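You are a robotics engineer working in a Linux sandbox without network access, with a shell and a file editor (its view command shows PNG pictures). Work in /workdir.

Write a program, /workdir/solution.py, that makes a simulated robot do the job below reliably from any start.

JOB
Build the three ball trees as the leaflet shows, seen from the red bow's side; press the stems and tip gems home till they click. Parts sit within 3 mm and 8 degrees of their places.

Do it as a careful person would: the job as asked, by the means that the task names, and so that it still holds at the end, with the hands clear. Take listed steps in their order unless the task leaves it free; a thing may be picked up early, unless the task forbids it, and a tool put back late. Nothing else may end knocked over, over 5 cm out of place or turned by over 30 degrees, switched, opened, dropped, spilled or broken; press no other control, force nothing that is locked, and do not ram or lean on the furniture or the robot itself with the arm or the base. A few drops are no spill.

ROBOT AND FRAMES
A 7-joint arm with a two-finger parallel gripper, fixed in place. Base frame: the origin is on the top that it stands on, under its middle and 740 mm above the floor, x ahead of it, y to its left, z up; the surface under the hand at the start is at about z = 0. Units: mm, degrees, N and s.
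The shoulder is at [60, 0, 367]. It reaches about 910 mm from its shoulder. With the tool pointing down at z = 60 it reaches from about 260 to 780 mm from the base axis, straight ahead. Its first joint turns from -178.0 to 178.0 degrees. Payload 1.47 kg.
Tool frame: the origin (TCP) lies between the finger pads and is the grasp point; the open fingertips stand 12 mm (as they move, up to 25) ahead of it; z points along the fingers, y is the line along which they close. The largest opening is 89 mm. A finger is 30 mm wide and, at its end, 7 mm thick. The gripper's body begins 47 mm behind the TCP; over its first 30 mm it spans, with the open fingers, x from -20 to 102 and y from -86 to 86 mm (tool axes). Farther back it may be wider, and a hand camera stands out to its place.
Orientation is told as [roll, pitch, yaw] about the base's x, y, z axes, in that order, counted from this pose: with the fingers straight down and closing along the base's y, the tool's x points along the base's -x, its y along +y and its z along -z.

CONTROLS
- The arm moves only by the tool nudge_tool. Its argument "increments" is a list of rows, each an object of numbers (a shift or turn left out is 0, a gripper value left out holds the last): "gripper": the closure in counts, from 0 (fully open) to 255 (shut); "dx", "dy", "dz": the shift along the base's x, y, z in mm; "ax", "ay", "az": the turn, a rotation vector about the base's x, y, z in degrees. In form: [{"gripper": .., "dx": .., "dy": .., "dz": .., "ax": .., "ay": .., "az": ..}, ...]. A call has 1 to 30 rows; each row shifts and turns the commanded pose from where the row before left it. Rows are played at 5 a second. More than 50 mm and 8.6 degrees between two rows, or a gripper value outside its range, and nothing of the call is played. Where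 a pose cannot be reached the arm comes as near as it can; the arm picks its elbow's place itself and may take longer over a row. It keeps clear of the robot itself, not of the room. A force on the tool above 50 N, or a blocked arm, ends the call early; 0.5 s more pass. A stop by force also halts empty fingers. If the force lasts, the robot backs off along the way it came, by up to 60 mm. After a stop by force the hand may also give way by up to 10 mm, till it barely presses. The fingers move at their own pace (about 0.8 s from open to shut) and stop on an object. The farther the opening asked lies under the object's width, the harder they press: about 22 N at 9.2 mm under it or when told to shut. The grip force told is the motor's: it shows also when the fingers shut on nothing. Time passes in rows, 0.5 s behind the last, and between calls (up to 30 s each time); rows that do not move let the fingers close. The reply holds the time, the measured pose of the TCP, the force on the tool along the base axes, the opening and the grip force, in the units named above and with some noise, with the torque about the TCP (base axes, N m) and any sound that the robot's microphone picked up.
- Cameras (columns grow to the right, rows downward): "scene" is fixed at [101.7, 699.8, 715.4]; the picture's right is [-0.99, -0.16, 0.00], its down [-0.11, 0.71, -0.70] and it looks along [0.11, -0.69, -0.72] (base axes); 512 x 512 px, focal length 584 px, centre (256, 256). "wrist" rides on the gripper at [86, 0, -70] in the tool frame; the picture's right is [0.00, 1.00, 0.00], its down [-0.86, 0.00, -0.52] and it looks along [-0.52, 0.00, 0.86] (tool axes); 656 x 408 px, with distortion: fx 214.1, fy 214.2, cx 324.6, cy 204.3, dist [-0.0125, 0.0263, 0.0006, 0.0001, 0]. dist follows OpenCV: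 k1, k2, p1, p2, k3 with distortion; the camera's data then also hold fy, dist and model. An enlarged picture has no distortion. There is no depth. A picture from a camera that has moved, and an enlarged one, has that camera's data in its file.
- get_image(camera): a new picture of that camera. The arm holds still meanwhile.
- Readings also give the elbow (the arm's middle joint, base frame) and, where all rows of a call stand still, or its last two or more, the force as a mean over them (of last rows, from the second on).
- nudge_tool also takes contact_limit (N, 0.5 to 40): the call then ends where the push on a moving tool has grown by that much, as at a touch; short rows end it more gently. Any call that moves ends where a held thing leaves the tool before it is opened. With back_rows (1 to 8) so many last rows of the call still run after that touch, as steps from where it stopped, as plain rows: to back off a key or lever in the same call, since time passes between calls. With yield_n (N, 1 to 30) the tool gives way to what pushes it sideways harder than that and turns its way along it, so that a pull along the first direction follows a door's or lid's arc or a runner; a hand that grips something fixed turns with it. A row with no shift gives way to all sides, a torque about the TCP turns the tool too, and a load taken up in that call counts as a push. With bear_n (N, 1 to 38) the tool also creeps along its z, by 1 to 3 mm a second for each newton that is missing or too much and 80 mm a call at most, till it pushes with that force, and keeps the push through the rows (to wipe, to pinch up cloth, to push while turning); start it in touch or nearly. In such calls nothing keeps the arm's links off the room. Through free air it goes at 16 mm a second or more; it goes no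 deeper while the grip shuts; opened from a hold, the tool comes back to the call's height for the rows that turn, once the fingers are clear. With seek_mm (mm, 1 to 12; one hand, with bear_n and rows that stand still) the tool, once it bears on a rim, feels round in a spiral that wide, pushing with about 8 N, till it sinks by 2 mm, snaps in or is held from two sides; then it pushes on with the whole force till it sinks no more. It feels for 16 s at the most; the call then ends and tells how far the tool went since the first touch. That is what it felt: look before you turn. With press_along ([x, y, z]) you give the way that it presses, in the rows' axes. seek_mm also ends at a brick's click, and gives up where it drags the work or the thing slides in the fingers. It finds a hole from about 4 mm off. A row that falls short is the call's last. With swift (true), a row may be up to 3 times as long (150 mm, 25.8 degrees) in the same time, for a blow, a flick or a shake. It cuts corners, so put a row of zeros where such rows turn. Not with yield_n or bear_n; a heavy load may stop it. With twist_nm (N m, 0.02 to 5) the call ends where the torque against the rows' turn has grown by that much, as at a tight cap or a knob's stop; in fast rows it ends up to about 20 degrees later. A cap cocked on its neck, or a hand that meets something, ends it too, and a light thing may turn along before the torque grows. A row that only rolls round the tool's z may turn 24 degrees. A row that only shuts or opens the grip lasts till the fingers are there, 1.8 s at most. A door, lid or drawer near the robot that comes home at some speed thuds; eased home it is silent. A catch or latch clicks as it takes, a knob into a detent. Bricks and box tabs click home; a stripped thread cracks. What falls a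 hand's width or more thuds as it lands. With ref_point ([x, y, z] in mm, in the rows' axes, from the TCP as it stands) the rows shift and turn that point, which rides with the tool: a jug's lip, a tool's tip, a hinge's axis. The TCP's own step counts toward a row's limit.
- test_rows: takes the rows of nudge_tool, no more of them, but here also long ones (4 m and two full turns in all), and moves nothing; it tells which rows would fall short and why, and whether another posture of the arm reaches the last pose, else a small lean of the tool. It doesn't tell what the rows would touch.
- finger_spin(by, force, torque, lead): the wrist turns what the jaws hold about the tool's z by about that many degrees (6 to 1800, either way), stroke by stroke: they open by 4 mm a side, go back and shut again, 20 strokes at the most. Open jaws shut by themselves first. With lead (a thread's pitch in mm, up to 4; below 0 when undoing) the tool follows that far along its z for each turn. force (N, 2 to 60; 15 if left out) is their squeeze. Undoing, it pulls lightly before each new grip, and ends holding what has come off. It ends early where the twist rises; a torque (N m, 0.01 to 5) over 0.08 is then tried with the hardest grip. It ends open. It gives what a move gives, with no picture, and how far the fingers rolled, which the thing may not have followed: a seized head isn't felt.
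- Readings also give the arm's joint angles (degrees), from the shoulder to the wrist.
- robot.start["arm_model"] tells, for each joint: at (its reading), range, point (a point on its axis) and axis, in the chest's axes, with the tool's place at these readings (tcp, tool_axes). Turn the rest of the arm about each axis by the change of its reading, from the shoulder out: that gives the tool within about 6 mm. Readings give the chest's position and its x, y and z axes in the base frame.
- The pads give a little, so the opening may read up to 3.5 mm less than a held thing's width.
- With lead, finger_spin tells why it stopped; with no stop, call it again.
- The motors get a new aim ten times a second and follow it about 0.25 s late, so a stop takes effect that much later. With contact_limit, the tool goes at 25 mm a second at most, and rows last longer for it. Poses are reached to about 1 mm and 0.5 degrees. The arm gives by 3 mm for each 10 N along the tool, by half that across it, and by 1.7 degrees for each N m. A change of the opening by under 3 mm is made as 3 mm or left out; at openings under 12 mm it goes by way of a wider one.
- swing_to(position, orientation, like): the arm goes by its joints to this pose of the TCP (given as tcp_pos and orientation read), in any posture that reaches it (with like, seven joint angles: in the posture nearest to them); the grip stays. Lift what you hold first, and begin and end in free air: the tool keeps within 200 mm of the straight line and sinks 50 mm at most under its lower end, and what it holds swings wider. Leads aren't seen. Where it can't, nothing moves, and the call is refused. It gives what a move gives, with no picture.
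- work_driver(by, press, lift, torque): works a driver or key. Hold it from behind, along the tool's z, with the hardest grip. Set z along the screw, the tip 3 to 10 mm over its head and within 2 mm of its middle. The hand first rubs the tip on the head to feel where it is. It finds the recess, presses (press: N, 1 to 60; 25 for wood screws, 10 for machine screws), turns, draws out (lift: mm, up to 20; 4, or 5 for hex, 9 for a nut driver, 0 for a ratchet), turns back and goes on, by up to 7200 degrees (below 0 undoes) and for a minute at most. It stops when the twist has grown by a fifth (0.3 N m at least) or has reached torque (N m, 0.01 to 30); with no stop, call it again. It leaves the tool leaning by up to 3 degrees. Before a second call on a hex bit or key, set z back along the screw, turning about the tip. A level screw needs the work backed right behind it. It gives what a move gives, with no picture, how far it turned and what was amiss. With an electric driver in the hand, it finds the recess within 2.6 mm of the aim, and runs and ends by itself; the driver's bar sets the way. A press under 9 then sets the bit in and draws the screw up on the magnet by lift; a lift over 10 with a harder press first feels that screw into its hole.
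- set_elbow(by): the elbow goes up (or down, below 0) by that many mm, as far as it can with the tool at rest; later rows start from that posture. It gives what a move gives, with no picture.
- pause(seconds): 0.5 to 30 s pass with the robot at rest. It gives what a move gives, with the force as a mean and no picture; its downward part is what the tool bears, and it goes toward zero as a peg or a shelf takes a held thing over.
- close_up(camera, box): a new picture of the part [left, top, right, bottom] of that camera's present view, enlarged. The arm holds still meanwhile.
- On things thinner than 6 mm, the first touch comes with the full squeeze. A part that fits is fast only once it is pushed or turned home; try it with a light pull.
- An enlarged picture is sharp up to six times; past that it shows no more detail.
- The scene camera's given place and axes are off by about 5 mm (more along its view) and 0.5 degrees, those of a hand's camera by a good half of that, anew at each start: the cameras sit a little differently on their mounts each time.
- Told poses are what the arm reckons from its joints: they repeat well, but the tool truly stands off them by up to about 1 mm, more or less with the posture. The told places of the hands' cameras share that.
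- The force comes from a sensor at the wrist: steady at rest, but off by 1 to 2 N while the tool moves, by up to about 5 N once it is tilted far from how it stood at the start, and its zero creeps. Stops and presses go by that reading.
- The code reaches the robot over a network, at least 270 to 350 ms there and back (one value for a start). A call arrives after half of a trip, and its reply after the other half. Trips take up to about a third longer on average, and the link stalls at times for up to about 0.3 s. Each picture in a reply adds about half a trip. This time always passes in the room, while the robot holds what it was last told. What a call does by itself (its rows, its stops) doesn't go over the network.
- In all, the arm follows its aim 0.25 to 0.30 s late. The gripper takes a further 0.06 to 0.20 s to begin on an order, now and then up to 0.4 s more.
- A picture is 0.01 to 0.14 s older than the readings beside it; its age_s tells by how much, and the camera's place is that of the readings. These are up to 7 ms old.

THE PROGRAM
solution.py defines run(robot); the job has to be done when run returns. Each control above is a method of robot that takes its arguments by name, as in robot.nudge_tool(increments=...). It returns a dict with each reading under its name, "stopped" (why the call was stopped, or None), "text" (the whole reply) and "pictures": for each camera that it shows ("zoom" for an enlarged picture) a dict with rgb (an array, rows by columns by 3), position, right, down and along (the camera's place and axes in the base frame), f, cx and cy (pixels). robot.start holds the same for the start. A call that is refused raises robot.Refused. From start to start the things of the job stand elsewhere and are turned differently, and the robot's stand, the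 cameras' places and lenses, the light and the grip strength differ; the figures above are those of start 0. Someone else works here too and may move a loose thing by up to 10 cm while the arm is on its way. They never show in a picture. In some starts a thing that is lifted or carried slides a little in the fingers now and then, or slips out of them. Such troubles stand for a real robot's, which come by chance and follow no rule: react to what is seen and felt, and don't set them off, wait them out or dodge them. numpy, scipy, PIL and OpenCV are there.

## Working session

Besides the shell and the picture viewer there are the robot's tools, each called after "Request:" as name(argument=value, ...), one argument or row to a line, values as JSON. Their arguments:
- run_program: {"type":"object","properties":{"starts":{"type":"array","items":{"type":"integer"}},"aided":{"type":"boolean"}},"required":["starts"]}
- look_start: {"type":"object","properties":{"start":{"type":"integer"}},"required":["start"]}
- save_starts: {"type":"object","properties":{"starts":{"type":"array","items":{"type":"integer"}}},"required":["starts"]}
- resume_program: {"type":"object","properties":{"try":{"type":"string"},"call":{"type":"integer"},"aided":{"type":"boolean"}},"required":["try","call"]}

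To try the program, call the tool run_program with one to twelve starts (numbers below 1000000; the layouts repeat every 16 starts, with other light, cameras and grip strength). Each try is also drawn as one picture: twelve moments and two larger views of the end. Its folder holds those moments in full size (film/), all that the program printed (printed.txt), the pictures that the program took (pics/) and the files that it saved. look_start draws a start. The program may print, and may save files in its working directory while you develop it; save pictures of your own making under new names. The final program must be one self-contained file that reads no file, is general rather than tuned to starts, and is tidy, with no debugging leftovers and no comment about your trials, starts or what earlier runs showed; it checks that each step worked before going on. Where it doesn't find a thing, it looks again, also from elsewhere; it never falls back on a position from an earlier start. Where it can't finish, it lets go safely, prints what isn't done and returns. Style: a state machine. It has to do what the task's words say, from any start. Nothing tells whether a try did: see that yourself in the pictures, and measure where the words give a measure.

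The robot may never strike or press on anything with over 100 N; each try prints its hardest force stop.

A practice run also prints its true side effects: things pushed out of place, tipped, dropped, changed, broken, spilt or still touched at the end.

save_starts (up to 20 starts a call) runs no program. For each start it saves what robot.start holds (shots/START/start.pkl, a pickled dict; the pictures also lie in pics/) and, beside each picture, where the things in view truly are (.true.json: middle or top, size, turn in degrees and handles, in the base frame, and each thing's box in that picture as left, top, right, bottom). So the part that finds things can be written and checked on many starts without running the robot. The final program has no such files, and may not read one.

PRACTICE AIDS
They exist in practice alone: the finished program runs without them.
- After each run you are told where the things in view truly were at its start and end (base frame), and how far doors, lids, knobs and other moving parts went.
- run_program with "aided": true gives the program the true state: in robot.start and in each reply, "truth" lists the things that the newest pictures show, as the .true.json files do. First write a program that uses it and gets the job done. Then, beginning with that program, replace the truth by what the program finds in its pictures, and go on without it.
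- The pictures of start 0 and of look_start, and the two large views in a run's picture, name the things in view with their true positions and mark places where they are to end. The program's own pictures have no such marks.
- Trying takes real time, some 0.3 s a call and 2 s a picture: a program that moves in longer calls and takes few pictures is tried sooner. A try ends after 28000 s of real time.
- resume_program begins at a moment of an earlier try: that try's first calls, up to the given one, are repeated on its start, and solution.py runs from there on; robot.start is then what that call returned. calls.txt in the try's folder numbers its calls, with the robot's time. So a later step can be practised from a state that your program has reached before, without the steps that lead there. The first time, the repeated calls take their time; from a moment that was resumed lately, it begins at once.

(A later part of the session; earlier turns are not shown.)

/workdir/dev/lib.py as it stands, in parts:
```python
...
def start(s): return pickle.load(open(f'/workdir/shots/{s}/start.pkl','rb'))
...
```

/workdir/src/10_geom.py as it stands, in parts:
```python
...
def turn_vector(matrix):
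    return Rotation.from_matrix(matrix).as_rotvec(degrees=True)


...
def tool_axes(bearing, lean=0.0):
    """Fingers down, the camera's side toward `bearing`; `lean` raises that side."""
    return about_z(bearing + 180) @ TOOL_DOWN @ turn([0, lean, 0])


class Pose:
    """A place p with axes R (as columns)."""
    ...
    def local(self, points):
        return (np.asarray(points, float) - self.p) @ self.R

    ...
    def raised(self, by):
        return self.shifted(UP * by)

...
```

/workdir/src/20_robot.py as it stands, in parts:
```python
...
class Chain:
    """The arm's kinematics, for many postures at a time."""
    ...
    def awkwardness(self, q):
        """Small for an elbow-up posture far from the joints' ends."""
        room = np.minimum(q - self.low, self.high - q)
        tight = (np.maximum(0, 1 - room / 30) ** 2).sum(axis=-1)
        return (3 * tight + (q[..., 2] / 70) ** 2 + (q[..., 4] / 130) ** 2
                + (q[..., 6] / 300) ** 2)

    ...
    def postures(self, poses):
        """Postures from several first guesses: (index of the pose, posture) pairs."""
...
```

```bash
cd /workdir; cat > dev/exp_base.py <<'E'
import pickle,time
class A:
    def __init__(s,robot):
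        s.r=robot; s.upd(robot.start); s.log=[]; s.t0=time.time()
        s.c=Chain(pickle.loads(START)) if 'arm_model' not in robot.start else Chain(robot.start)
        w=robot.start['pictures'].get('wrist')
        s.mount=Pose([86,0,-71],np.array([[0,1,0],[-.856,0,-.517],[-.517,0,.856]]).T)
    def upd(s,r,tag=None):
        s.last=r; s.pose=Pose(r['tcp_pos'],Rotation.from_euler('xyz',r['orientation'],degrees=True).as_matrix()@TOOL_DOWN); s.q=np.array(r['joint angles'])
        if tag: print(tag,round(time.time()-s.t0),{k:v for k,v in r.items() if k not in('text','truth','pictures','chest position','chest axes','elbow','arm_model',"joints allow a turn about the tool's z of")})
        return r
    def move(s,P,step=45,tag=None,**kw):
        d=P.p-s.pose.p; w=turn_vector(P.R@s.pose.R.T)
        n=int(min(30,max(1,np.ceil(np.linalg.norm(d)/step),np.ceil(np.linalg.norm(w)/8))))
        row=dict(zip(('dx','dy','dz','ax','ay','az'),map(float,np.r_[d,w]/n)))
        return s.upd(s.r.nudge_tool(increments=[row]*n,**kw),tag)
    def swing(s,P,tag=None):
        i,q=s.c.postures([P]); q=q[np.argmin(s.c.awkwardness(q))]
        if tag: print('   like',q.round(1))
        return s.upd(s.r.swing_to(position=P.p.tolist(),orientation=Rotation.from_matrix(P.R@TOOL_DOWN).as_euler('xyz',degrees=True).tolist(),like=q.tolist()),tag)
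    def grip(s,w,tag=None):
        return s.upd(s.r.nudge_tool(increments=[{'gripper':round(255*(1-w/88.8))}]),tag)
    def zoom(s,cam,P,half,tag=''):
        if cam=='scene': c=s.r.start['pictures']['scene']; C=Pose(c['position'],np.array([c['right'],c['down'],c['along']]).T); W,H=512,512
        else: c=dict(f=214.1,cx=324.6,cy=204.3); C=s.pose@s.mount; W,H=656,408
        v=C.local(P); u=c['f']*v[:2]/v[2]+[c['cx'],c['cy']]; h=c['f']*half/v[2]
        box=[max(0,u[0]-h*W/H),max(0,u[1]-h),min(W,u[0]+h*W/H),min(H,u[1]+h)]
        r=s.r.close_up(camera=cam,box=[int(round(b)) for b in box]); z=r['pictures']['zoom']
        s.log.append(dict(z,tag=tag,p=s.pose.p,R=s.pose.R,opening=s.last['opening'],truth=r.get('truth')))
        return z
    def tr(s,name):
        for t in s.last['truth']:
            if name in t['name']: print('    T',t['name'],t['centre'],t['yaw'],t['tilt'])
    def dump(s): pickle.dump(s.log,open('log.pkl','wb'))
E
cat src/*.py dev/exp_base.py > solution.py; cat >> solution.py <<'E'
def run(robot):
    a=A(robot)
    try: go(a)
    finally: a.dump()
def go(a):
    # start 6: plinth (306,233) yaw -90
    R=tool_axes(90)
    a.grip(30)
    a.swing(Pose([318,485,230],R),'swing')
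    a.move(Pose([318,485,165],R),tag='down'); a.move(Pose([318,485,165],R),tag='down')
    a.zoom('wrist',[318,485,150],40)
    a.grip(0,'grip'); a.tr('tall')
    a.move(Pose([318,485,240],R),tag='up'); a.tr('tall')
    a.zoom('wrist',[318,485,160],90)
    R=tool_axes(30)
    a.swing(Pose([309,233,215],R),'swing');a.move(Pose([309,233,205],R),tag='over'); a.tr('tall')
    a.zoom('wrist',[309,233,45],25)
    a.move(Pose([309,233,170],R),step=3,tag='touch',contact_limit=4); a.tr('tall'); a.tr('plinth')
    a.zoom('wrist',[309,233,45],25)
    a.upd(a.r.nudge_tool(increments=[{}]*3,bear_n=15,seek_mm=5),'seek'); a.tr('tall'); a.tr('plinth')
    a.move(a.pose.raised(-15),step=2,tag='press',contact_limit=25); a.tr('tall'); a.tr('plinth')
    a.zoom('wrist',[309,233,45],25)
    a.grip(30,'open'); a.tr('tall'); a.tr('plinth')
    a.move(a.pose.raised(80)); 
    # sleeve at (318,444,20)
    R=tool_axes(90)
    a.swing(Pose([318,444,220],R)); a.grip(40)
    a.move(Pose([318,444,42],R)); a.move(Pose([318,444,42],R),tag='at sleeve')
    a.zoom('wrist',[318,444,20],25)
    a.grip(0,'grip')
    a.move(Pose([318,444,240],R)); a.tr('sleeve')
    R=tool_axes(30)
    a.swing(Pose([309,233,240],R)); a.move(Pose([309,233,215],R),tag='over')
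    a.zoom('wrist',[309,233,185],35)
    a.move(Pose([309,233,132],R),step=5,tag='thread',contact_limit=5); a.tr('sleeve')
    a.zoom('wrist',[309,233,110],35)
    a.grip(40,'open'); a.tr('sleeve')
    a.move(Pose([309,233,240],R),tag='up'); a.tr('sleeve')
    # gem at (207,655,13)
    R=tool_axes(70)
    a.swing(Pose([207,655,220],R))
    a.move(Pose([207,655,29],R)); a.move(Pose([207,655,29],R),tag='at gem')
    a.grip(0,'grip');a.tr('gem')
    a.move(Pose([207,655,240],R)); a.tr('gem')
    R=tool_axes(30)
    a.swing(Pose([309,233,240],R)); a.move(Pose([309,233,210],R),tag='over'); a.tr('gem')
    a.zoom('wrist',[309,233,185],35)
    a.move(Pose([309,233,180],R),step=2,tag='touch',contact_limit=4); a.tr('gem')
    a.zoom('wrist',[309,233,175],35)
    a.move(a.pose.raised(-15),step=2,tag='press',contact_limit=25); a.tr('gem'); a.tr('tall')
    a.zoom('wrist',[309,233,175],35)
    a.grip(40,'open'); a.tr('gem'); a.tr('plinth')
    a.move(Pose([309,233,260],R),tag='up')
E
```

```text
(no output)
```

Request:
run_program(
  starts=[6],
  aided=true,
)

```text
start 6: the program ran to its end; ended at 86 s after 46 calls; force stops 0; side effects: none; picture: runs/006_start6/film.png
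truly, at the start (base frame, mm): tree plinth middle [306.0, 233.0, 23.0], turned -90.0 degrees; trunk sleeve middle [86.0, 495.0, 12.0], turned -39.0 degrees; drilled white ball middle [350.0, -81.0, 27.0], turned 134.0 degrees; trunk sleeve middle [262.0, 449.0, 20.0], turned 77.0 degrees; drilled silver ball middle [242.0, -95.0, 32.0], turned -95.0 degrees; spacer bead middle [352.0, -174.0, 15.0], turned -179.0 degrees; drilled white ball middle [420.0, -259.0, 27.0], turned -29.0 degrees; trunk sleeve middle [318.0, 444.0, 20.0], turned -85.0 degrees; drilled silver ball middle [272.0, -206.0, 32.0], turned -152.0 degrees; spacer bead middle [349.0, -249.0, 15.0], turned 125.0 degrees; short stem middle [233.0, 485.0, 53.0], turned -90.0 degrees; tip gem middle [67.0, 627.0, 13.0], turned -50.0 degrees; tall stem middle [318.0, 485.0, 84.0], turned -90.0 degrees; tip gem middle [300.0, 676.0, 11.0], turned 70.0 degrees; medium stem middle [403.0, 485.0, 65.0], turned -90.0 degrees; tip gem middle [207.0, 655.0, 13.0], turned -142.0 degrees
truly, at the end (base frame, mm): tree plinth middle [306.0, 233.0, 23.0], turned -90.0 degrees; trunk sleeve middle [86.0, 495.0, 12.0], turned -39.0 degrees; drilled white ball middle [350.0, -81.0, 27.0], turned 134.0 degrees; trunk sleeve middle [262.0, 447.0, 20.0], turned 78.0 degrees; drilled silver ball middle [242.0, -95.0, 32.0], turned -95.0 degrees; spacer bead middle [352.0, -174.0, 15.0], turned -179.0 degrees; drilled white ball middle [420.0, -259.0, 27.0], turned -29.0 degrees; trunk sleeve middle [330.0, 285.0, 54.0], turned -23.0 degrees; drilled silver ball middle [272.0, -206.0, 32.0], turned -152.0 degrees; spacer bead middle [349.0, -249.0, 15.0], turned 125.0 degrees; short stem middle [233.0, 482.0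, 53.0], turned -89.0 degrees; tip gem middle [67.0, 627.0, 13.0], turned -50.0 degrees; tall stem middle [304.0, 156.0, 50.0], turned -15.0 degrees; tip gem middle [300.0, 676.0, 11.0], turned 70.0 degrees; medium stem middle [403.0, 484.0, 65.0], turned -89.0 degrees; tip gem middle [285.0, 278.0, 53.0], turned -150.0 degrees
: [0.4, 0.2, -109.7], 'force': [3.7, -2.0, 9.2], 'mean force': [3.11, -1.78, 8.64], 'wrist_torque': [-0.18, -0.15, 0.05], 'opening': 24.5, 'gripper_force': 28.3, 'joint angles': [76.1, 64.5, 1.7, 66.7, -2.7, 48.7, 8.3]}
    T tip gem [67.0, 627.0, 13.0] -50.0 0
    T tip gem [300.0, 676.0, 11.0] 70.0 128
    T tip gem [210.0, 653.0, 13.0] -144.0 0
    T tip gem [67.0, 627.0, 13.0] -50.0 0
    T tip gem [300.0, 676.0, 11.0] 70.0 128
    T tip gem [201.0, 651.0, 215.0] -144.0 1
over 29 {'stopped': None, 'clock': 75.0, 'tcp_pos': [308.7, 233.7, 210.0], 'orientation': [-0.1, 0.0, -149.6], 'force': [0.0, 0.0, 0.3], 'wrist_torque': [0.0, -0.01, -0.01], 'opening': 24.5, 'gripper_force': 27.6, 'joint angles': [42.8, -13.7, 0.3, 152.6, 0.2, 41.1, 12.6]}
    T tip gem [67.0, 627.0, 13.0] -50.0 0
    T tip gem [300.0, 676.0, 11.0] 70.0 128
    T tip gem [307.0, 232.0, 191.0] 177.0 0
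touch 31 {'stopped': None, 'clock': 79.4, 'tcp_pos': [309.2, 233.7, 179.9], 'orientation': [0.2, -0.1, -149.9], 'force': [-0.2, 0.0, 0.0], 'wrist_torque': [0.0, -0.03, 0.0], 'opening': 24.5, 'gripper_force': 27.9, 'joint angles': [42.5, -8.7, 0.7, 154.0, -0.1, 34.8, 13.2]}
    T tip gem [67.0, 627.0, 13.0] -50.0 0
    T tip gem [300.0, 676.0, 11.0] 70.0 128
    T tip gem [307.0, 232.0, 160.0] 176.0 0
press 33 {'stopped': None, 'clock': 82.4, 'tcp_pos': [309.4, 234.0, 165.1], 'orientation': [0.2, -0.1, -149.9], 'force': [-0.2, 0.0, 0.0], 'wrist_torque': [-0.01, -0.03, 0.0], 'opening': 24.5, 'gripper_force': 27.9, 'joint angles': [42.4, -5.9, 0.8, 154.5, -0.1, 31.5, 13.2]}
    T tip gem [67.0, 627.0, 13.0] -50.0 0
    T tip gem [300.0, 676.0, 11.0] 70.0 128
    T tip gem [307.0, 233.0, 145.0] 176.0 0
    T tall stem [290.0, 160.0, 50.0] 163.0 89
open 34 {'stopped': None, 'clock': 84.2, 'tcp_pos': [309.4, 234.0, 165.2], 'orientation': [0.2, -0.1, -149.9], 'force': [-0.2, 0.1, 0.1], 'mean force': [-0.19, 0.06, 0.08], 'wrist_torque': [-0.01, -0.03, 0.0], 'opening': 40.5, 'gripper_force': 0.1, 'joint angles': [42.4, -6.0, 0.8, 154.5, -0.1, 31.5, 13.2]}
    T tip gem [67.0, 627.0, 13.0] -50.0 0
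    T tip gem [300.0, 676.0, 11.0] 70.0 128
    T tip gem [285.0, 278.0, 53.0] -150.0 127
    T tree plinth [306.0, 233.0, 23.0] -90.0 0
up 34 {'stopped': None, 'clock': 85.7, 'tcp_pos': [308.2, 233.5, 259.3], 'orientation': [0.1, 0.0, -149.9], 'force': [0.1, 0.2, 0.0], 'wrist_torque': [-0.02, 0.01, -0.01], 'opening': 40.5, 'gripper_force': 0.0, 'joint angles': [42.0, -20.0, 1.3, 148.7, 0.4, 51.2, 12.9]}
```

```bash
cd /workdir; head -42 runs/006_start6/printed.txt | sed "s/'//g; s/joint angles/q/; s/gripper_force/gf/; s/orientation/o/; s/wrist_torque/tq/" | cut -c1-330; cat > dev/mont.py <<'E'
import sys,cv2,glob,numpy as np
def mont(I,cols=3,w=520,out='/workdir/dev/a.png'):
    h=max(int(i.shape[0]*w/i.shape[1]) for i in I)
    S=[]
    for i in I:
        r=cv2.resize(i,(w,int(i.shape[0]*w/i.shape[1])),interpolation=cv2.INTER_AREA); c=np.zeros((h,w,3),np.uint8); c[:len(r)]=r; S.append(c)
    while len(S)%cols: S.append(np.zeros_like(S[0]))
    cv2.imwrite(out,np.vstack([np.hstack(S[k:k+cols]) for k in range(0,len(S),cols)]))
if __name__=='__main__':
    mont([cv2.imread(f) for f in sys.argv[3:]],int(sys.argv[1]),int(sys.argv[2]))
E
python3 dev/mont.py 4 400 runs/006_start6/pics/*zoom.png
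```

```text
   like [ 61.7  20.9   0.4 106.3  -0.2  52.8 -27.9]
swing 1 {stopped: None, clock: 4.4, tcp_pos: [318.0, 485.5, 229.4], o: [-0.1, 0.1, -90.4], force: [0.1, 0.0, 0.1], tq: [-0.01, 0.0, 0.0], opening: 30.3, gf: 0.1, q: [59.3, 21.0, 3.0, 106.2, -1.2, 52.7, -26.9]}
down 1 {stopped: None, clock: 5.6, tcp_pos: [318.5, 484.6, 165.8], o: [-0.1, 0.1, -89.8], force: [-0.3, 0.2, 0.1], tq: [-0.01, -0.06, -0.01], opening: 30.3, gf: 0.0, q: [60.9, 26.8, 1.1, 109.1, -0.5, 44.0, -28.0]}
down 1 {stopped: None, clock: 6.7, tcp_pos: [317.5, 484.9, 164.2], o: [0.3, -0.3, -89.7], force: [-0.1, 0.1, 0.1], tq: [-0.01, -0.01, 0.0], opening: 30.3, gf: 0.1, q: [61.3, 27.0, 0.9, 109.0, -1.1, 44.0, -27.3]}
grip 2 {stopped: None, clock: 8.7, tcp_pos: [317.5, 484.9, 164.4], o: [0.2, -0.2, -89.7], force: [-0.1, 0.0, 0.1], mean force: [-0.1, 0.03, 0.08], tq: [0.0, -0.01, 0.0], opening: 11.9, gf: 27.7, q: [61.3, 27.0, 0.9, 109.0, -1.1, 44.1, -27.4]}
    T tall stem [318.0, 485.0, 84.0] -90.0 0
up 3 {stopped: None, clock: 10.2, tcp_pos: [317.9, 484.8, 240.2], o: [0.1, -0.2, -90.3], force: [-0.2, 0.1, 0.1], tq: [-0.01, -0.03, 0.0], opening: 11.9, gf: 27.5, q: [60.5, 20.2, 1.7, 105.5, -0.9, 54.4, -27.1]}
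    T tall stem [318.0, 486.0, 160.0] -90.0 0
   like [ 4.300e+01 -1.450e+01  1.000e-01  1.524e+02  0.000e+00  4.220e+01
  1.310e+01]
swing 4 {stopped: None, clock: 12.6, tcp_pos: [308.5, 232.9, 215.1], o: [0.3, -0.1, -150.0], force: [0.0, -0.1, 0.1], tq: [0.01, -0.01, 0.0], opening: 11.9, gf: 28.1, q: [41.8, -14.5, 1.5, 152.3, 0.2, 42.3, 13.1]}
over 5 {stopped: None, clock: 13.7, tcp_pos: [309.6, 233.5, 204.8], o: [-0.3, 0.3, -149.9], force: [-0.2, 0.1, 0.1], tq: [-0.01, -0.03, 0.0], opening: 11.9, gf: 27.7, q: [41.8, -13.0, 1.2, 153.2, 0.8, 39.5, 12.2]}
    T tall stem [310.0, 235.0, 124.0] -150.0 1
touch 6 {stopped: "stopped in row 5: the force on the tool changed by as much as was asked; the commanded pose now lies on the rows line, as far along as the tool got", clock: 15.9, tcp_pos: [309.5, 233.7, 198.6], o: [-0.3, 0.4, -149.9], force: [0.0, 0.3, 0.4], tq: [0.01, -0.06, 0.0], opening: 11.9, gf: 28.2, q: [41.7, -12.1, 1.
    T tall stem [310.0, 235.0, 118.0] -150.0 1
    T tree plinth [306.0, 233.0, 23.0] -90.0 0
seek 13 {stopped: None, clock: 33.7, tcp_pos: [306.4, 237.6, 196.2], o: [0.2, 0.2, -150.0], force: [0.2, -1.7, 7.9], mean force: [-0.01, -0.37, 7.83], tq: [-0.21, -0.09, 0.0], opening: 11.9, gf: 27.8, q: [41.3, -11.4, 2.8, 153.3, 0.6, 38.0, 13.7], the tool went since the first touch: [-4.3, 2.9, -2.5]}
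    T tall stem [308.0, 237.0, 118.0] -139.0 2
    T tree plinth [306.0, 233.0, 23.0] -90.0 0
press 14 {stopped: None, clock: 36.2, tcp_pos: [309.2, 239.5, 186.9], o: [0.4, 0.8, -150.0], force: [1.2, -2.7, 18.3], tq: [-0.33, -0.22, 0.01], opening: 11.9, gf: 27.3, q: [41.1, -9.5, 3.1, 153.6, -0.1, 35.3, 14.3]}
    T tall stem [310.0, 238.0, 118.0] -139.0 2
    T tree plinth [306.0, 233.0, 23.0] -90.0 0
open 15 {stopped: None, clock: 38.5, tcp_pos: [309.4, 239.1, 186.6], o: [0.5, 0.7, -150.0], force: [-0.2, -0.1, 0.2], mean force: [-0.23, -0.15, 0.32], tq: [0.02, -0.04, 0.0], opening: 29.6, gf: 0.1, q: [41.0, -9.5, 3.2, 153.6, -0.2, 35.3, 14.3]}
    T tall stem [310.0, 233.0, 118.0] -138.0 3
    T tree plinth [306.0, 233.0, 23.0] -90.0 0
at sleeve 18 {stopped: None, clock: 47.1, tcp_pos: [317.5, 443.7, 42.1], o: [0.0, 0.2, -89.6], force: [0.0, 0.2, 0.1], tq: [-0.03, 0.0, -0.01], opening: 39.4, gf: 0.1, q: [58.1, 37.9, 1.7, 117.1, -2.1, 24.9, -29.1]}
grip 18 {stopped: None, clock: 49.1, tcp_pos: [317.5, 443.7, 42.0], o: [0.0, 0.2, -89.6], force: [0.0, 0.1, 0.2], mean force: [-0.02, 0.14, 0.23], tq: [-0.03, -0.01, -0.01], opening: 24.1, gf: 28.1, q: [58.1, 37.9, 1.6, 117.1, -2.1, 24.9, -29.1]}
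    T trunk sleeve [86.0, 495.0, 12.0] -39.0 0
    T trunk sleeve [262.0, 449.0, 20.0] 77.0 0
    T trunk sleeve [319.0, 444.0, 218.0] -86.0 0
over 20 {stopped: None, clock: 54.0, tcp_pos: [308.9, 232.9, 215.3], o: [0.1, 0.0, -149.9], force: [-0.2, -0.2, -0.2], tq: [0.04, -0.02, 0.0], opening: 24.1, gf: 27.7, q: [42.0, -14.5, 1.1, 152.3, 0.3, 42.2, 12.8]}
thread 22 {stopped: None, clock: 58.8, tcp_pos: [309.1, 233.5, 131.6], o: [0.1, 0.1, -149.9], force: [-0.1, -0.3, 0.1], tq: [0.04, -0.02, 0.0], opening: 24.1, gf: 27.7, q: [41.4, 0.4, 1.7, 155.5, -0.2, 24.0, 13.3]}
    T trunk sleeve [86.0, 495.0, 12.0] -39.0 0
    T trunk sleeve [262.0, 449.0, 20.0] 77.0 0
    T trunk sleeve [309.0, 234.0, 110.0] -145.0 0
open 23 {stopped: None, clock: 60.5, tcp_pos: [309.1, 233.4, 131.7], o: [-0.4, 0.0, -149.9], force: [-0.1, -0.3, 0.1], mean force: [-0.17, -0.18, 0.11], tq: [0.03, -0.02, 0.01], opening: 40.1, gf: 0.0, q: [41.3, 0.4, 1.7, 155.6, 1.0, 24.0, 12.0]}
    T trunk sleeve [86.0, 495.0, 12.0] -39.0 0
    T trunk sleeve [262.0, 449.0, 20.0] 77.0 0
    T trunk sleeve [328.0, 286.0, 54.0] 157.0 90
up 24 {stopped: None, clock: 61.9, tcp_pos: [309.4, 233.0, 239.8], o: [0.0, 0.1, -150.5], force: [0.0, 0.1, -0.2], tq: [-0.01, 0.0, -0.02], opening: 40.1, gf: 0.1, q: [40.7, -17.8, 2.4, 150.5, 0.9, 47.1, 12.9]}
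    T trunk sleeve [86.0, 495.0, 12.0] -39.0 0
    T trunk sleeve [262.0, 449.0, 20.0] 77.0 0
```

View /workdir/dev/a.png

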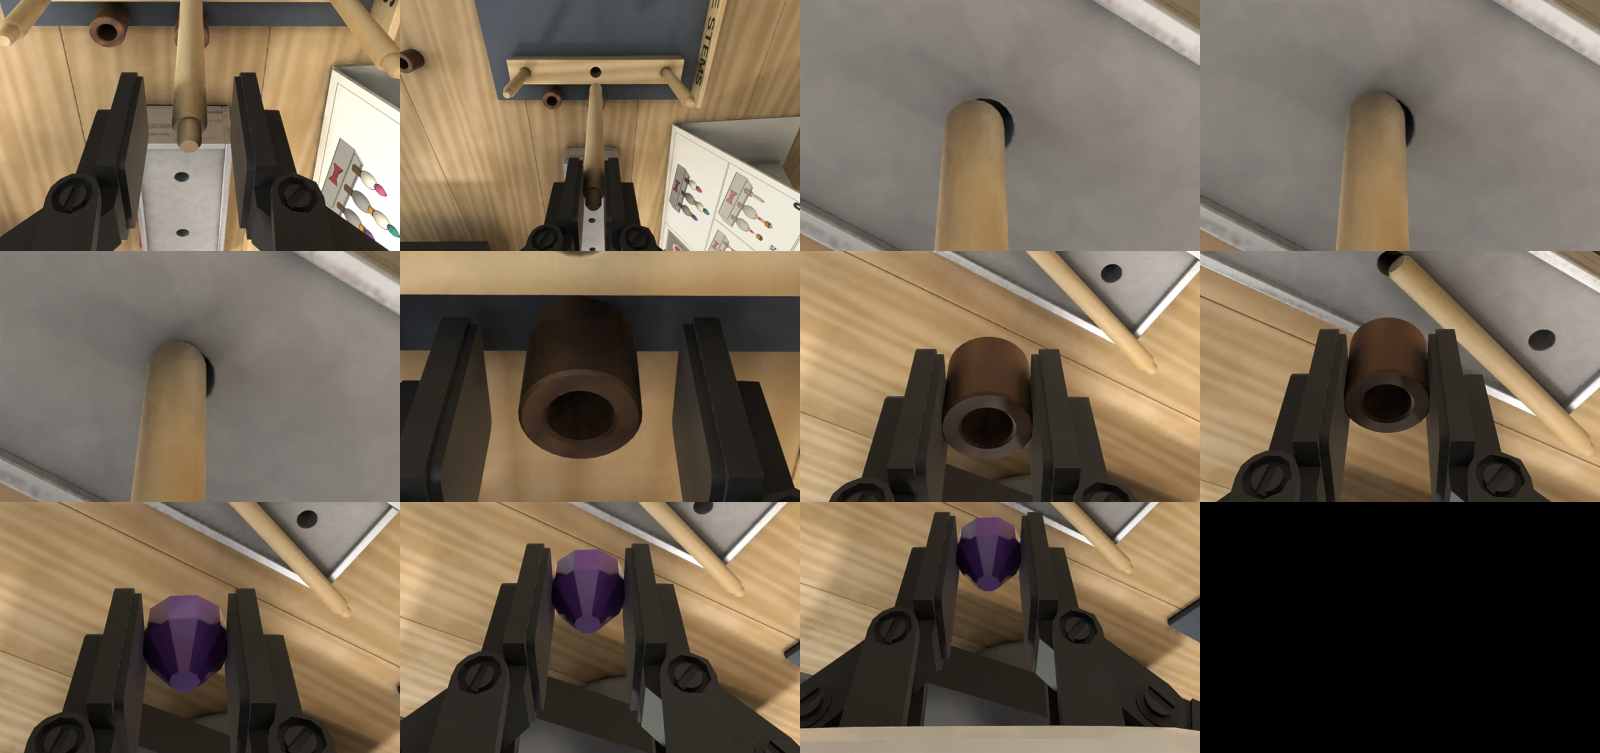

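```bash
cd /workdir
cat src/*.py dev/exp_base.py > solution.py; cat >> solution.py <<'E'
def run(robot):
    a=A(robot)
    np.set_printoptions(precision=2,suppress=True,linewidth=170)
    R=tool_axes(30); G=Pose([309,233,205],R)
    a.swing(G)
    def rep(t): print(t,a.pose.p-G.p,turn_vector(a.pose.R@G.R.T),a.q,a.last['clock'])
    rep('swing')
    def n(rows,**kw): a.upd(robot.nudge_tool(increments=rows,**kw))
    for k in range(3): n([{}]); rep('still')
    for k in range(6): n([{'dx':0.3}]); rep('dx.3')
    for k in range(6): n([{'dx':-0.3}]); rep('-dx.3')
    for k in range(4): n([{'dy':0.5}]); rep('dy.5')
    for k in range(4): n([{'dy':-0.5}]); rep('-dy.5')
    for k in range(4): n([{'ax':0.2}]); rep('ax.2')
    for k in range(4): n([{'ax':-0.2}]); rep('-ax.2')
    for k in range(8): n([{'dz':-2}]); rep('dz-2')
    for k in range(4): n([{'dz':-2}],contact_limit=5); rep('dz-2 cl')
    n([{'dz':24}]); rep('up'); n([{}]*5); rep('still5')
    n([{'dz':-24}]); rep('down'); n([{}]*5); rep('still5')
    n([{'dz':24}]); rep('up'); n([{'dz':-4}]*6,contact_limit=5); rep('down cl')
    n([{'dz':24}]); rep('up'); n([{'dz':-4}]*6,contact_limit=5); rep('down cl')
E
```

```text
(no output)
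```

Request:
run_program(
  starts=[6],
)

```text
start 6: the program ran to its end; ended at 62 s after 52 calls; force stops 0; side effects: none; picture: runs/007_start6/film.png
truly, at the start (base frame, mm): tree plinth middle [306.0, 233.0, 23.0], turned -90.0 degrees; trunk sleeve middle [86.0, 495.0, 12.0], turned -39.0 degrees; drilled white ball middle [350.0, -81.0, 27.0], turned 134.0 degrees; trunk sleeve middle [262.0, 449.0, 20.0], turned 77.0 degrees; drilled silver ball middle [242.0, -95.0, 32.0], turned -95.0 degrees; spacer bead middle [352.0, -174.0, 15.0], turned -179.0 degrees; drilled white ball middle [420.0, -259.0, 27.0], turned -29.0 degrees; trunk sleeve middle [318.0, 444.0, 20.0], turned -85.0 degrees; drilled silver ball middle [272.0, -206.0, 32.0], turned -152.0 degrees; spacer bead middle [349.0, -249.0, 15.0], turned 125.0 degrees; short stem middle [233.0, 485.0, 53.0], turned -90.0 degrees; tip gem middle [67.0, 627.0, 13.0], turned -50.0 degrees; tall stem middle [318.0, 485.0, 84.0], turned -90.0 degrees; tip gem middle [300.0, 676.0, 11.0], turned 70.0 degrees; medium stem middle [403.0, 485.0, 65.0], turned -90.0 degrees; tip gem middle [207.0, 655.0, 13.0], turned -142.0 degrees
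truly, at the end (base frame, mm): tree plinth middle [306.0, 233.0, 23.0], turned -90.0 degrees; trunk sleeve middle [86.0, 495.0, 12.0], turned -39.0 degrees; drilled white ball middle [350.0, -81.0, 27.0], turned 134.0 degrees; trunk sleeve middle [262.0, 449.0, 20.0], turned 77.0 degrees; drilled silver ball middle [242.0, -95.0, 32.0], turned -95.0 degrees; spacer bead middle [352.0, -174.0, 15.0], turned -179.0 degrees; drilled white ball middle [420.0, -259.0, 27.0], turned -29.0 degrees; trunk sleeve middle [318.0, 444.0, 20.0], turned -85.0 degrees; drilled silver ball middle [272.0, -206.0, 32.0], turned -152.0 degrees; spacer bead middle [349.0, -249.0, 15.0], turned 125.0 degrees; short stem middle [233.0, 485.0, 53.0], turned -90.0 degrees; tip gem middle [67.0, 627.0, 13.0], turned -50.0 degrees; tall stem middle [318.0, 485.0, 84.0], turned -90.0 degrees; tip gem middle [300.0, 676.0, 11.0], turned 70.0 degrees; medium stem middle [403.0, 485.0, 65.0], turned -90.0 degrees; tip gem middle [207.0, 655.0, 13.0], turned -142.0 degrees
 -0.2  0.1] [ 0.58 -0.01 -0.1 ] [ 40.3 -13.3   2.7 153.3   1.7  39.5  11.7] 30.0
ax.2 [-0.1 -0.2  0. ] [ 0.58 -0.01 -0.1 ] [ 40.2 -13.3   2.7 153.3   1.7  39.6  11.7] 31.1
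ax.2 [-0.1 -0.2  0. ] [ 0.58 -0.01 -0.1 ] [ 40.2 -13.3   2.7 153.3   1.7  39.6  11.7] 32.2
-ax.2 [-0.1 -0.2  0. ] [ 0.58 -0.01 -0.1 ] [ 40.2 -13.3   2.7 153.3   1.7  39.6  11.7] 33.2
-ax.2 [-0.1 -0.2  0. ] [ 0.58 -0.01 -0.1 ] [ 40.2 -13.3   2.7 153.3   1.7  39.6  11.7] 34.4
-ax.2 [-0.1 -0.2  0. ] [ 0.58 -0.01 -0.1 ] [ 40.2 -13.3   2.7 153.3   1.7  39.6  11.7] 35.4
-ax.2 [-0.3 -0.1 -0.2] [-0.19  0.12 -0.1 ] [ 40.1 -12.9   3.1 152.8   1.   40.2  12.4] 36.5
dz-2 [ 0.1  0.1 -2.2] [-0.05  0.09 -0.1 ] [ 40.1 -12.5   3.1 152.9   1.   39.8  12.4] 37.6
dz-2 [ 0.  -0.1 -4.2] [-0.05  0.09 -0.1 ] [ 40.1 -12.2   3.1 153.    1.   39.3  12.4] 38.6
dz-2 [ 0.   0.2 -6.2] [-0.1   0.17 -0.1 ] [ 40.1 -11.9   3.1 153.2   1.   38.9  12.4] 39.6
dz-2 [-0.2  0.1 -8.5] [-0.1   0.17 -0.1 ] [ 40.1 -11.6   3.1 153.3   1.   38.5  12.4] 40.7
dz-2 [ -0.2  -0.1 -10.3] [-0.1   0.17 -0.1 ] [ 40.1 -11.3   3.2 153.4   1.   38.   12.5] 41.8
dz-2 [  0.    0.1 -12.7] [-0.1   0.17 -0.1 ] [ 40.  -10.8   3.2 153.5   1.   37.5  12.5] 42.8
dz-2 [  0.2   0.4 -14.1] [-0.05  0.09 -0.1 ] [ 40.  -10.6   3.2 153.5   1.   37.2  12.5] 43.8
dz-2 [ -0.1   0.1 -15.5] [-0.1   0.17 -0.1 ] [ 40.  -10.4   3.2 153.6   1.   36.9  12.5] 44.9
dz-2 cl [ -0.1   0.1 -17.7] [-0.1   0.17 -0.1 ] [ 40.  -10.    3.2 153.7   0.9  36.4  12.5] 45.9
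dz-2 cl [  0.3   0.2 -20. ] [-0.1   0.17 -0.1 ] [ 40.   -9.6   3.3 153.8   0.9  35.9  12.5] 47.1
dz-2 cl [  0.    0.5 -21.9] [-0.1   0.17 -0.1 ] [ 40.   -9.2   3.3 153.9   0.9  35.5  12.6] 48.2
dz-2 cl [  0.2   0.4 -24.2] [-0.1   0.17 -0.1 ] [ 39.9  -8.9   3.3 154.    0.9  35.1  12.6] 49.3
up [-0.7 -0.3 -0.1] [-0.05  0.09 -0.1 ] [ 39.9 -13.    3.4 153.    1.2  40.1  12.4] 50.4
still5 [-0.6 -0.3 -0.1] [-0.05  0.09 -0.1 ] [ 39.9 -13.    3.3 152.9   1.2  40.2  12.4] 52.2
down [ -0.5  -0.4 -24.5] [-0.24  0.21 -0.1 ] [ 39.7  -9.    3.6 154.1   1.   35.1  12.5] 53.2
still5 [ -0.3  -0.2 -24.1] [-0.05  0.09 -0.1 ] [ 39.7  -9.1   3.6 154.2   1.   35.1  12.5] 55.1
up [-0.4  0.1  0.3] [ 0.   0.  -0.1] [ 39.6 -13.    3.6 153.    1.2  40.1  12.3] 56.2
down cl [ -0.2   0.3 -24.5] [-0.19  0.12 -0.1 ] [ 39.4  -8.9   3.8 154.    1.   35.1  12.5] 58.3
up [-0.6 -0.3  0. ] [-0.05  0.09 -0.1 ] [ 39.4 -13.1   3.9 153.    1.3  40.1  12.2] 59.4
down cl [ -0.5  -0.2 -24. ] [-0.19  0.12 -0.1 ] [ 39.2  -9.    4.1 154.1   1.1  35.2  12.4] 61.4
```

```bash
cd /workdir; cat runs/007_start6/printed.txt | tr -s ' '
```

```text
swing [-0.3 -0.2 -0.5] [-0.05 0.09 -0.2 ] [ 40.2 -12.8 3. 152.9 1. 40.1 12.5] 3.5
still [-0.2 -0.1 -0.4] [-0.05 0.09 -0.1 ] [ 40.2 -12.8 3. 152.8 1. 40.1 12.4] 4.6
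still [-0.2 -0.1 -0.4] [-0.05 0.09 -0.1 ] [ 40.2 -12.8 3. 152.9 1. 40.1 12.4] 5.6
still [-0.2 -0.1 -0.4] [-0.05 0.09 -0.1 ] [ 40.2 -12.8 3. 152.9 1. 40.1 12.4] 6.7
dx.3 [-0.2 -0.1 -0.4] [-0.05 0.09 -0.1 ] [ 40.2 -12.8 3. 152.9 1. 40.1 12.4] 7.8
dx.3 [-0.2 -0.1 -0.4] [-0.05 0.09 -0.1 ] [ 40.2 -12.8 3. 152.9 1. 40.1 12.4] 8.8
dx.3 [ 0.8 0.4 -0.5] [-0.1 0.17 -0.1 ] [ 40.2 -12.6 3. 152.7 1. 40.1 12.4] 9.9
dx.3 [ 1.3 -0.5 -0.6] [-0.05 0.09 -0.1 ] [ 40.1 -12.6 2.9 152.7 1. 40.1 12.2] 10.9
dx.3 [ 1.3 -0.5 -0.6] [-0.05 0.09 -0.1 ] [ 40.1 -12.6 2.9 152.7 1. 40.1 12.3] 12.0
dx.3 [ 1.3 -0.5 -0.6] [-0.05 0.09 -0.1 ] [ 40.1 -12.6 2.9 152.7 1. 40.1 12.3] 13.1
-dx.3 [ 1.3 -0.5 -0.6] [-0.05 0.09 -0.1 ] [ 40.1 -12.6 2.9 152.7 1. 40.1 12.3] 14.1
-dx.3 [ 1.3 -0.5 -0.6] [-0.05 0.09 -0.1 ] [ 40.1 -12.6 2.9 152.7 1. 40.1 12.3] 15.2
-dx.3 [ 1.3 -0.5 -0.6] [-0.05 0.09 -0.1 ] [ 40.1 -12.6 2.9 152.7 1. 40.1 12.3] 16.2
-dx.3 [0.6 0.6 0.6] [-0.05 0.09 -0.1 ] [ 40.2 -12.8 3. 152.6 1. 40.3 12.4] 17.3
-dx.3 [-0.1 -0.2 0.5] [-0.05 0.09 -0.1 ] [ 40.2 -13. 3. 152.8 1. 40.3 12.4] 18.4
-dx.3 [-0.1 -0.2 0.4] [-0.05 0.09 -0.1 ] [ 40.2 -13. 3. 152.8 1. 40.3 12.4] 19.4
dy.5 [-0.1 -0.2 0.4] [-0.05 0.09 -0.1 ] [ 40.2 -13. 3. 152.8 1. 40.3 12.4] 20.5
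dy.5 [0.2 1.3 0.2] [-0.05 0.09 -0.1 ] [ 40.2 -12.7 3.1 152.6 1. 40.2 12.5] 21.6
dy.5 [0.1 1.2 0.2] [-0.05 0.09 -0.1 ] [ 40.2 -12.7 3.1 152.6 1. 40.2 12.5] 22.7
dy.5 [0.2 2.4 0.2] [-0.1 0.17 -0.1 ] [ 40.3 -12.5 3.2 152.4 1.1 40.2 12.7] 23.7
-dy.5 [0. 1.1 0. ] [-0.05 0.09 -0.1 ] [ 40.2 -12.7 3.1 152.7 1.1 40.2 12.5] 24.8
-dy.5 [-0.1 1.2 0. ] [-0.1 0.17 -0.1 ] [ 40.2 -12.7 3.1 152.6 1.1 40.2 12.5] 25.8
-dy.5 [-0.1 1.2 0. ] [-0.05 0.09 -0.1 ] [ 40.2 -12.7 3.1 152.6 1.1 40.2 12.5] 26.9
-dy.5 [-0.2 -0.4 0. ] [-0.05 0.09 -0.1 ] [ 40.1 -13. 3. 152.9 1. 40.2 12.4] 27.9
ax.2 [-0.3 -0.3 -0.1] [-0.05 0.09 -0.1 ] [ 40.2 -12.9 3. 152.9 1. 40.2 12.4] 29.0
ax.2 [ 0. -0.2 0.1] [ 0.58 -0.01 -0.1 ] [ 40.3 -13.3 2.7 153.3 1.7 39.5 11.7] 30.0
ax.2 [-0.1 -0.2 0. ] [ 0.58 -0.01 -0.1 ] [ 40.2 -13.3 2.7 153.3 1.7 39.6 11.7] 31.1
ax.2 [-0.1 -0.2 0. ] [ 0.58 -0.01 -0.1 ] [ 40.2 -13.3 2.7 153.3 1.7 39.6 11.7] 32.2
-ax.2 [-0.1 -0.2 0. ] [ 0.58 -0.01 -0.1 ] [ 40.2 -13.3 2.7 153.3 1.7 39.6 11.7] 33.2
-ax.2 [-0.1 -0.2 0. ] [ 0.58 -0.01 -0.1 ] [ 40.2 -13.3 2.7 153.3 1.7 39.6 11.7] 34.4
-ax.2 [-0.1 -0.2 0. ] [ 0.58 -0.01 -0.1 ] [ 40.2 -13.3 2.7 153.3 1.7 39.6 11.7] 35.4
-ax.2 [-0.3 -0.1 -0.2] [-0.19 0.12 -0.1 ] [ 40.1 -12.9 3.1 152.8 1. 40.2 12.4] 36.5
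dz-2 [ 0.1 0.1 -2.2] [-0.05 0.09 -0.1 ] [ 40.1 -12.5 3.1 152.9 1. 39.8 12.4] 37.6
dz-2 [ 0. -0.1 -4.2] [-0.05 0.09 -0.1 ] [ 40.1 -12.2 3.1 153. 1. 39.3 12.4] 38.6
dz-2 [ 0. 0.2 -6.2] [-0.1 0.17 -0.1 ] [ 40.1 -11.9 3.1 153.2 1. 38.9 12.4] 39.6
dz-2 [-0.2 0.1 -8.5] [-0.1 0.17 -0.1 ] [ 40.1 -11.6 3.1 153.3 1. 38.5 12.4] 40.7
dz-2 [ -0.2 -0.1 -10.3] [-0.1 0.17 -0.1 ] [ 40.1 -11.3 3.2 153.4 1. 38. 12.5] 41.8
dz-2 [ 0. 0.1 -12.7] [-0.1 0.17 -0.1 ] [ 40. -10.8 3.2 153.5 1. 37.5 12.5] 42.8
dz-2 [ 0.2 0.4 -14.1] [-0.05 0.09 -0.1 ] [ 40. -10.6 3.2 153.5 1. 37.2 12.5] 43.8
dz-2 [ -0.1 0.1 -15.5] [-0.1 0.17 -0.1 ] [ 40. -10.4 3.2 153.6 1. 36.9 12.5] 44.9
dz-2 cl [ -0.1 0.1 -17.7] [-0.1 0.17 -0.1 ] [ 40. -10. 3.2 153.7 0.9 36.4 12.5] 45.9
dz-2 cl [ 0.3 0.2 -20. ] [-0.1 0.17 -0.1 ] [ 40. -9.6 3.3 153.8 0.9 35.9 12.5] 47.1
dz-2 cl [ 0. 0.5 -21.9] [-0.1 0.17 -0.1 ] [ 40. -9.2 3.3 153.9 0.9 35.5 12.6] 48.2
dz-2 cl [ 0.2 0.4 -24.2] [-0.1 0.17 -0.1 ] [ 39.9 -8.9 3.3 154. 0.9 35.1 12.6] 49.3
up [-0.7 -0.3 -0.1] [-0.05 0.09 -0.1 ] [ 39.9 -13. 3.4 153. 1.2 40.1 12.4] 50.4
still5 [-0.6 -0.3 -0.1] [-0.05 0.09 -0.1 ] [ 39.9 -13. 3.3 152.9 1.2 40.2 12.4] 52.2
down [ -0.5 -0.4 -24.5] [-0.24 0.21 -0.1 ] [ 39.7 -9. 3.6 154.1 1. 35.1 12.5] 53.2
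still5 [ -0.3 -0.2 -24.1] [-0.05 0.09 -0.1 ] [ 39.7 -9.1 3.6 154.2 1. 35.1 12.5] 55.1
up [-0.4 0.1 0.3] [ 0. 0. -0.1] [ 39.6 -13. 3.6 153. 1.2 40.1 12.3] 56.2
down cl [ -0.2 0.3 -24.5] [-0.19 0.12 -0.1 ] [ 39.4 -8.9 3.8 154. 1. 35.1 12.5] 58.3
up [-0.6 -0.3 0. ] [-0.05 0.09 -0.1 ] [ 39.4 -13.1 3.9 153. 1.3 40.1 12.2] 59.4
down cl [ -0.5 -0.2 -24. ] [-0.19 0.12 -0.1 ] [ 39.2 -9. 4.1 154.1 1.1 35.2 12.4] 61.4
```

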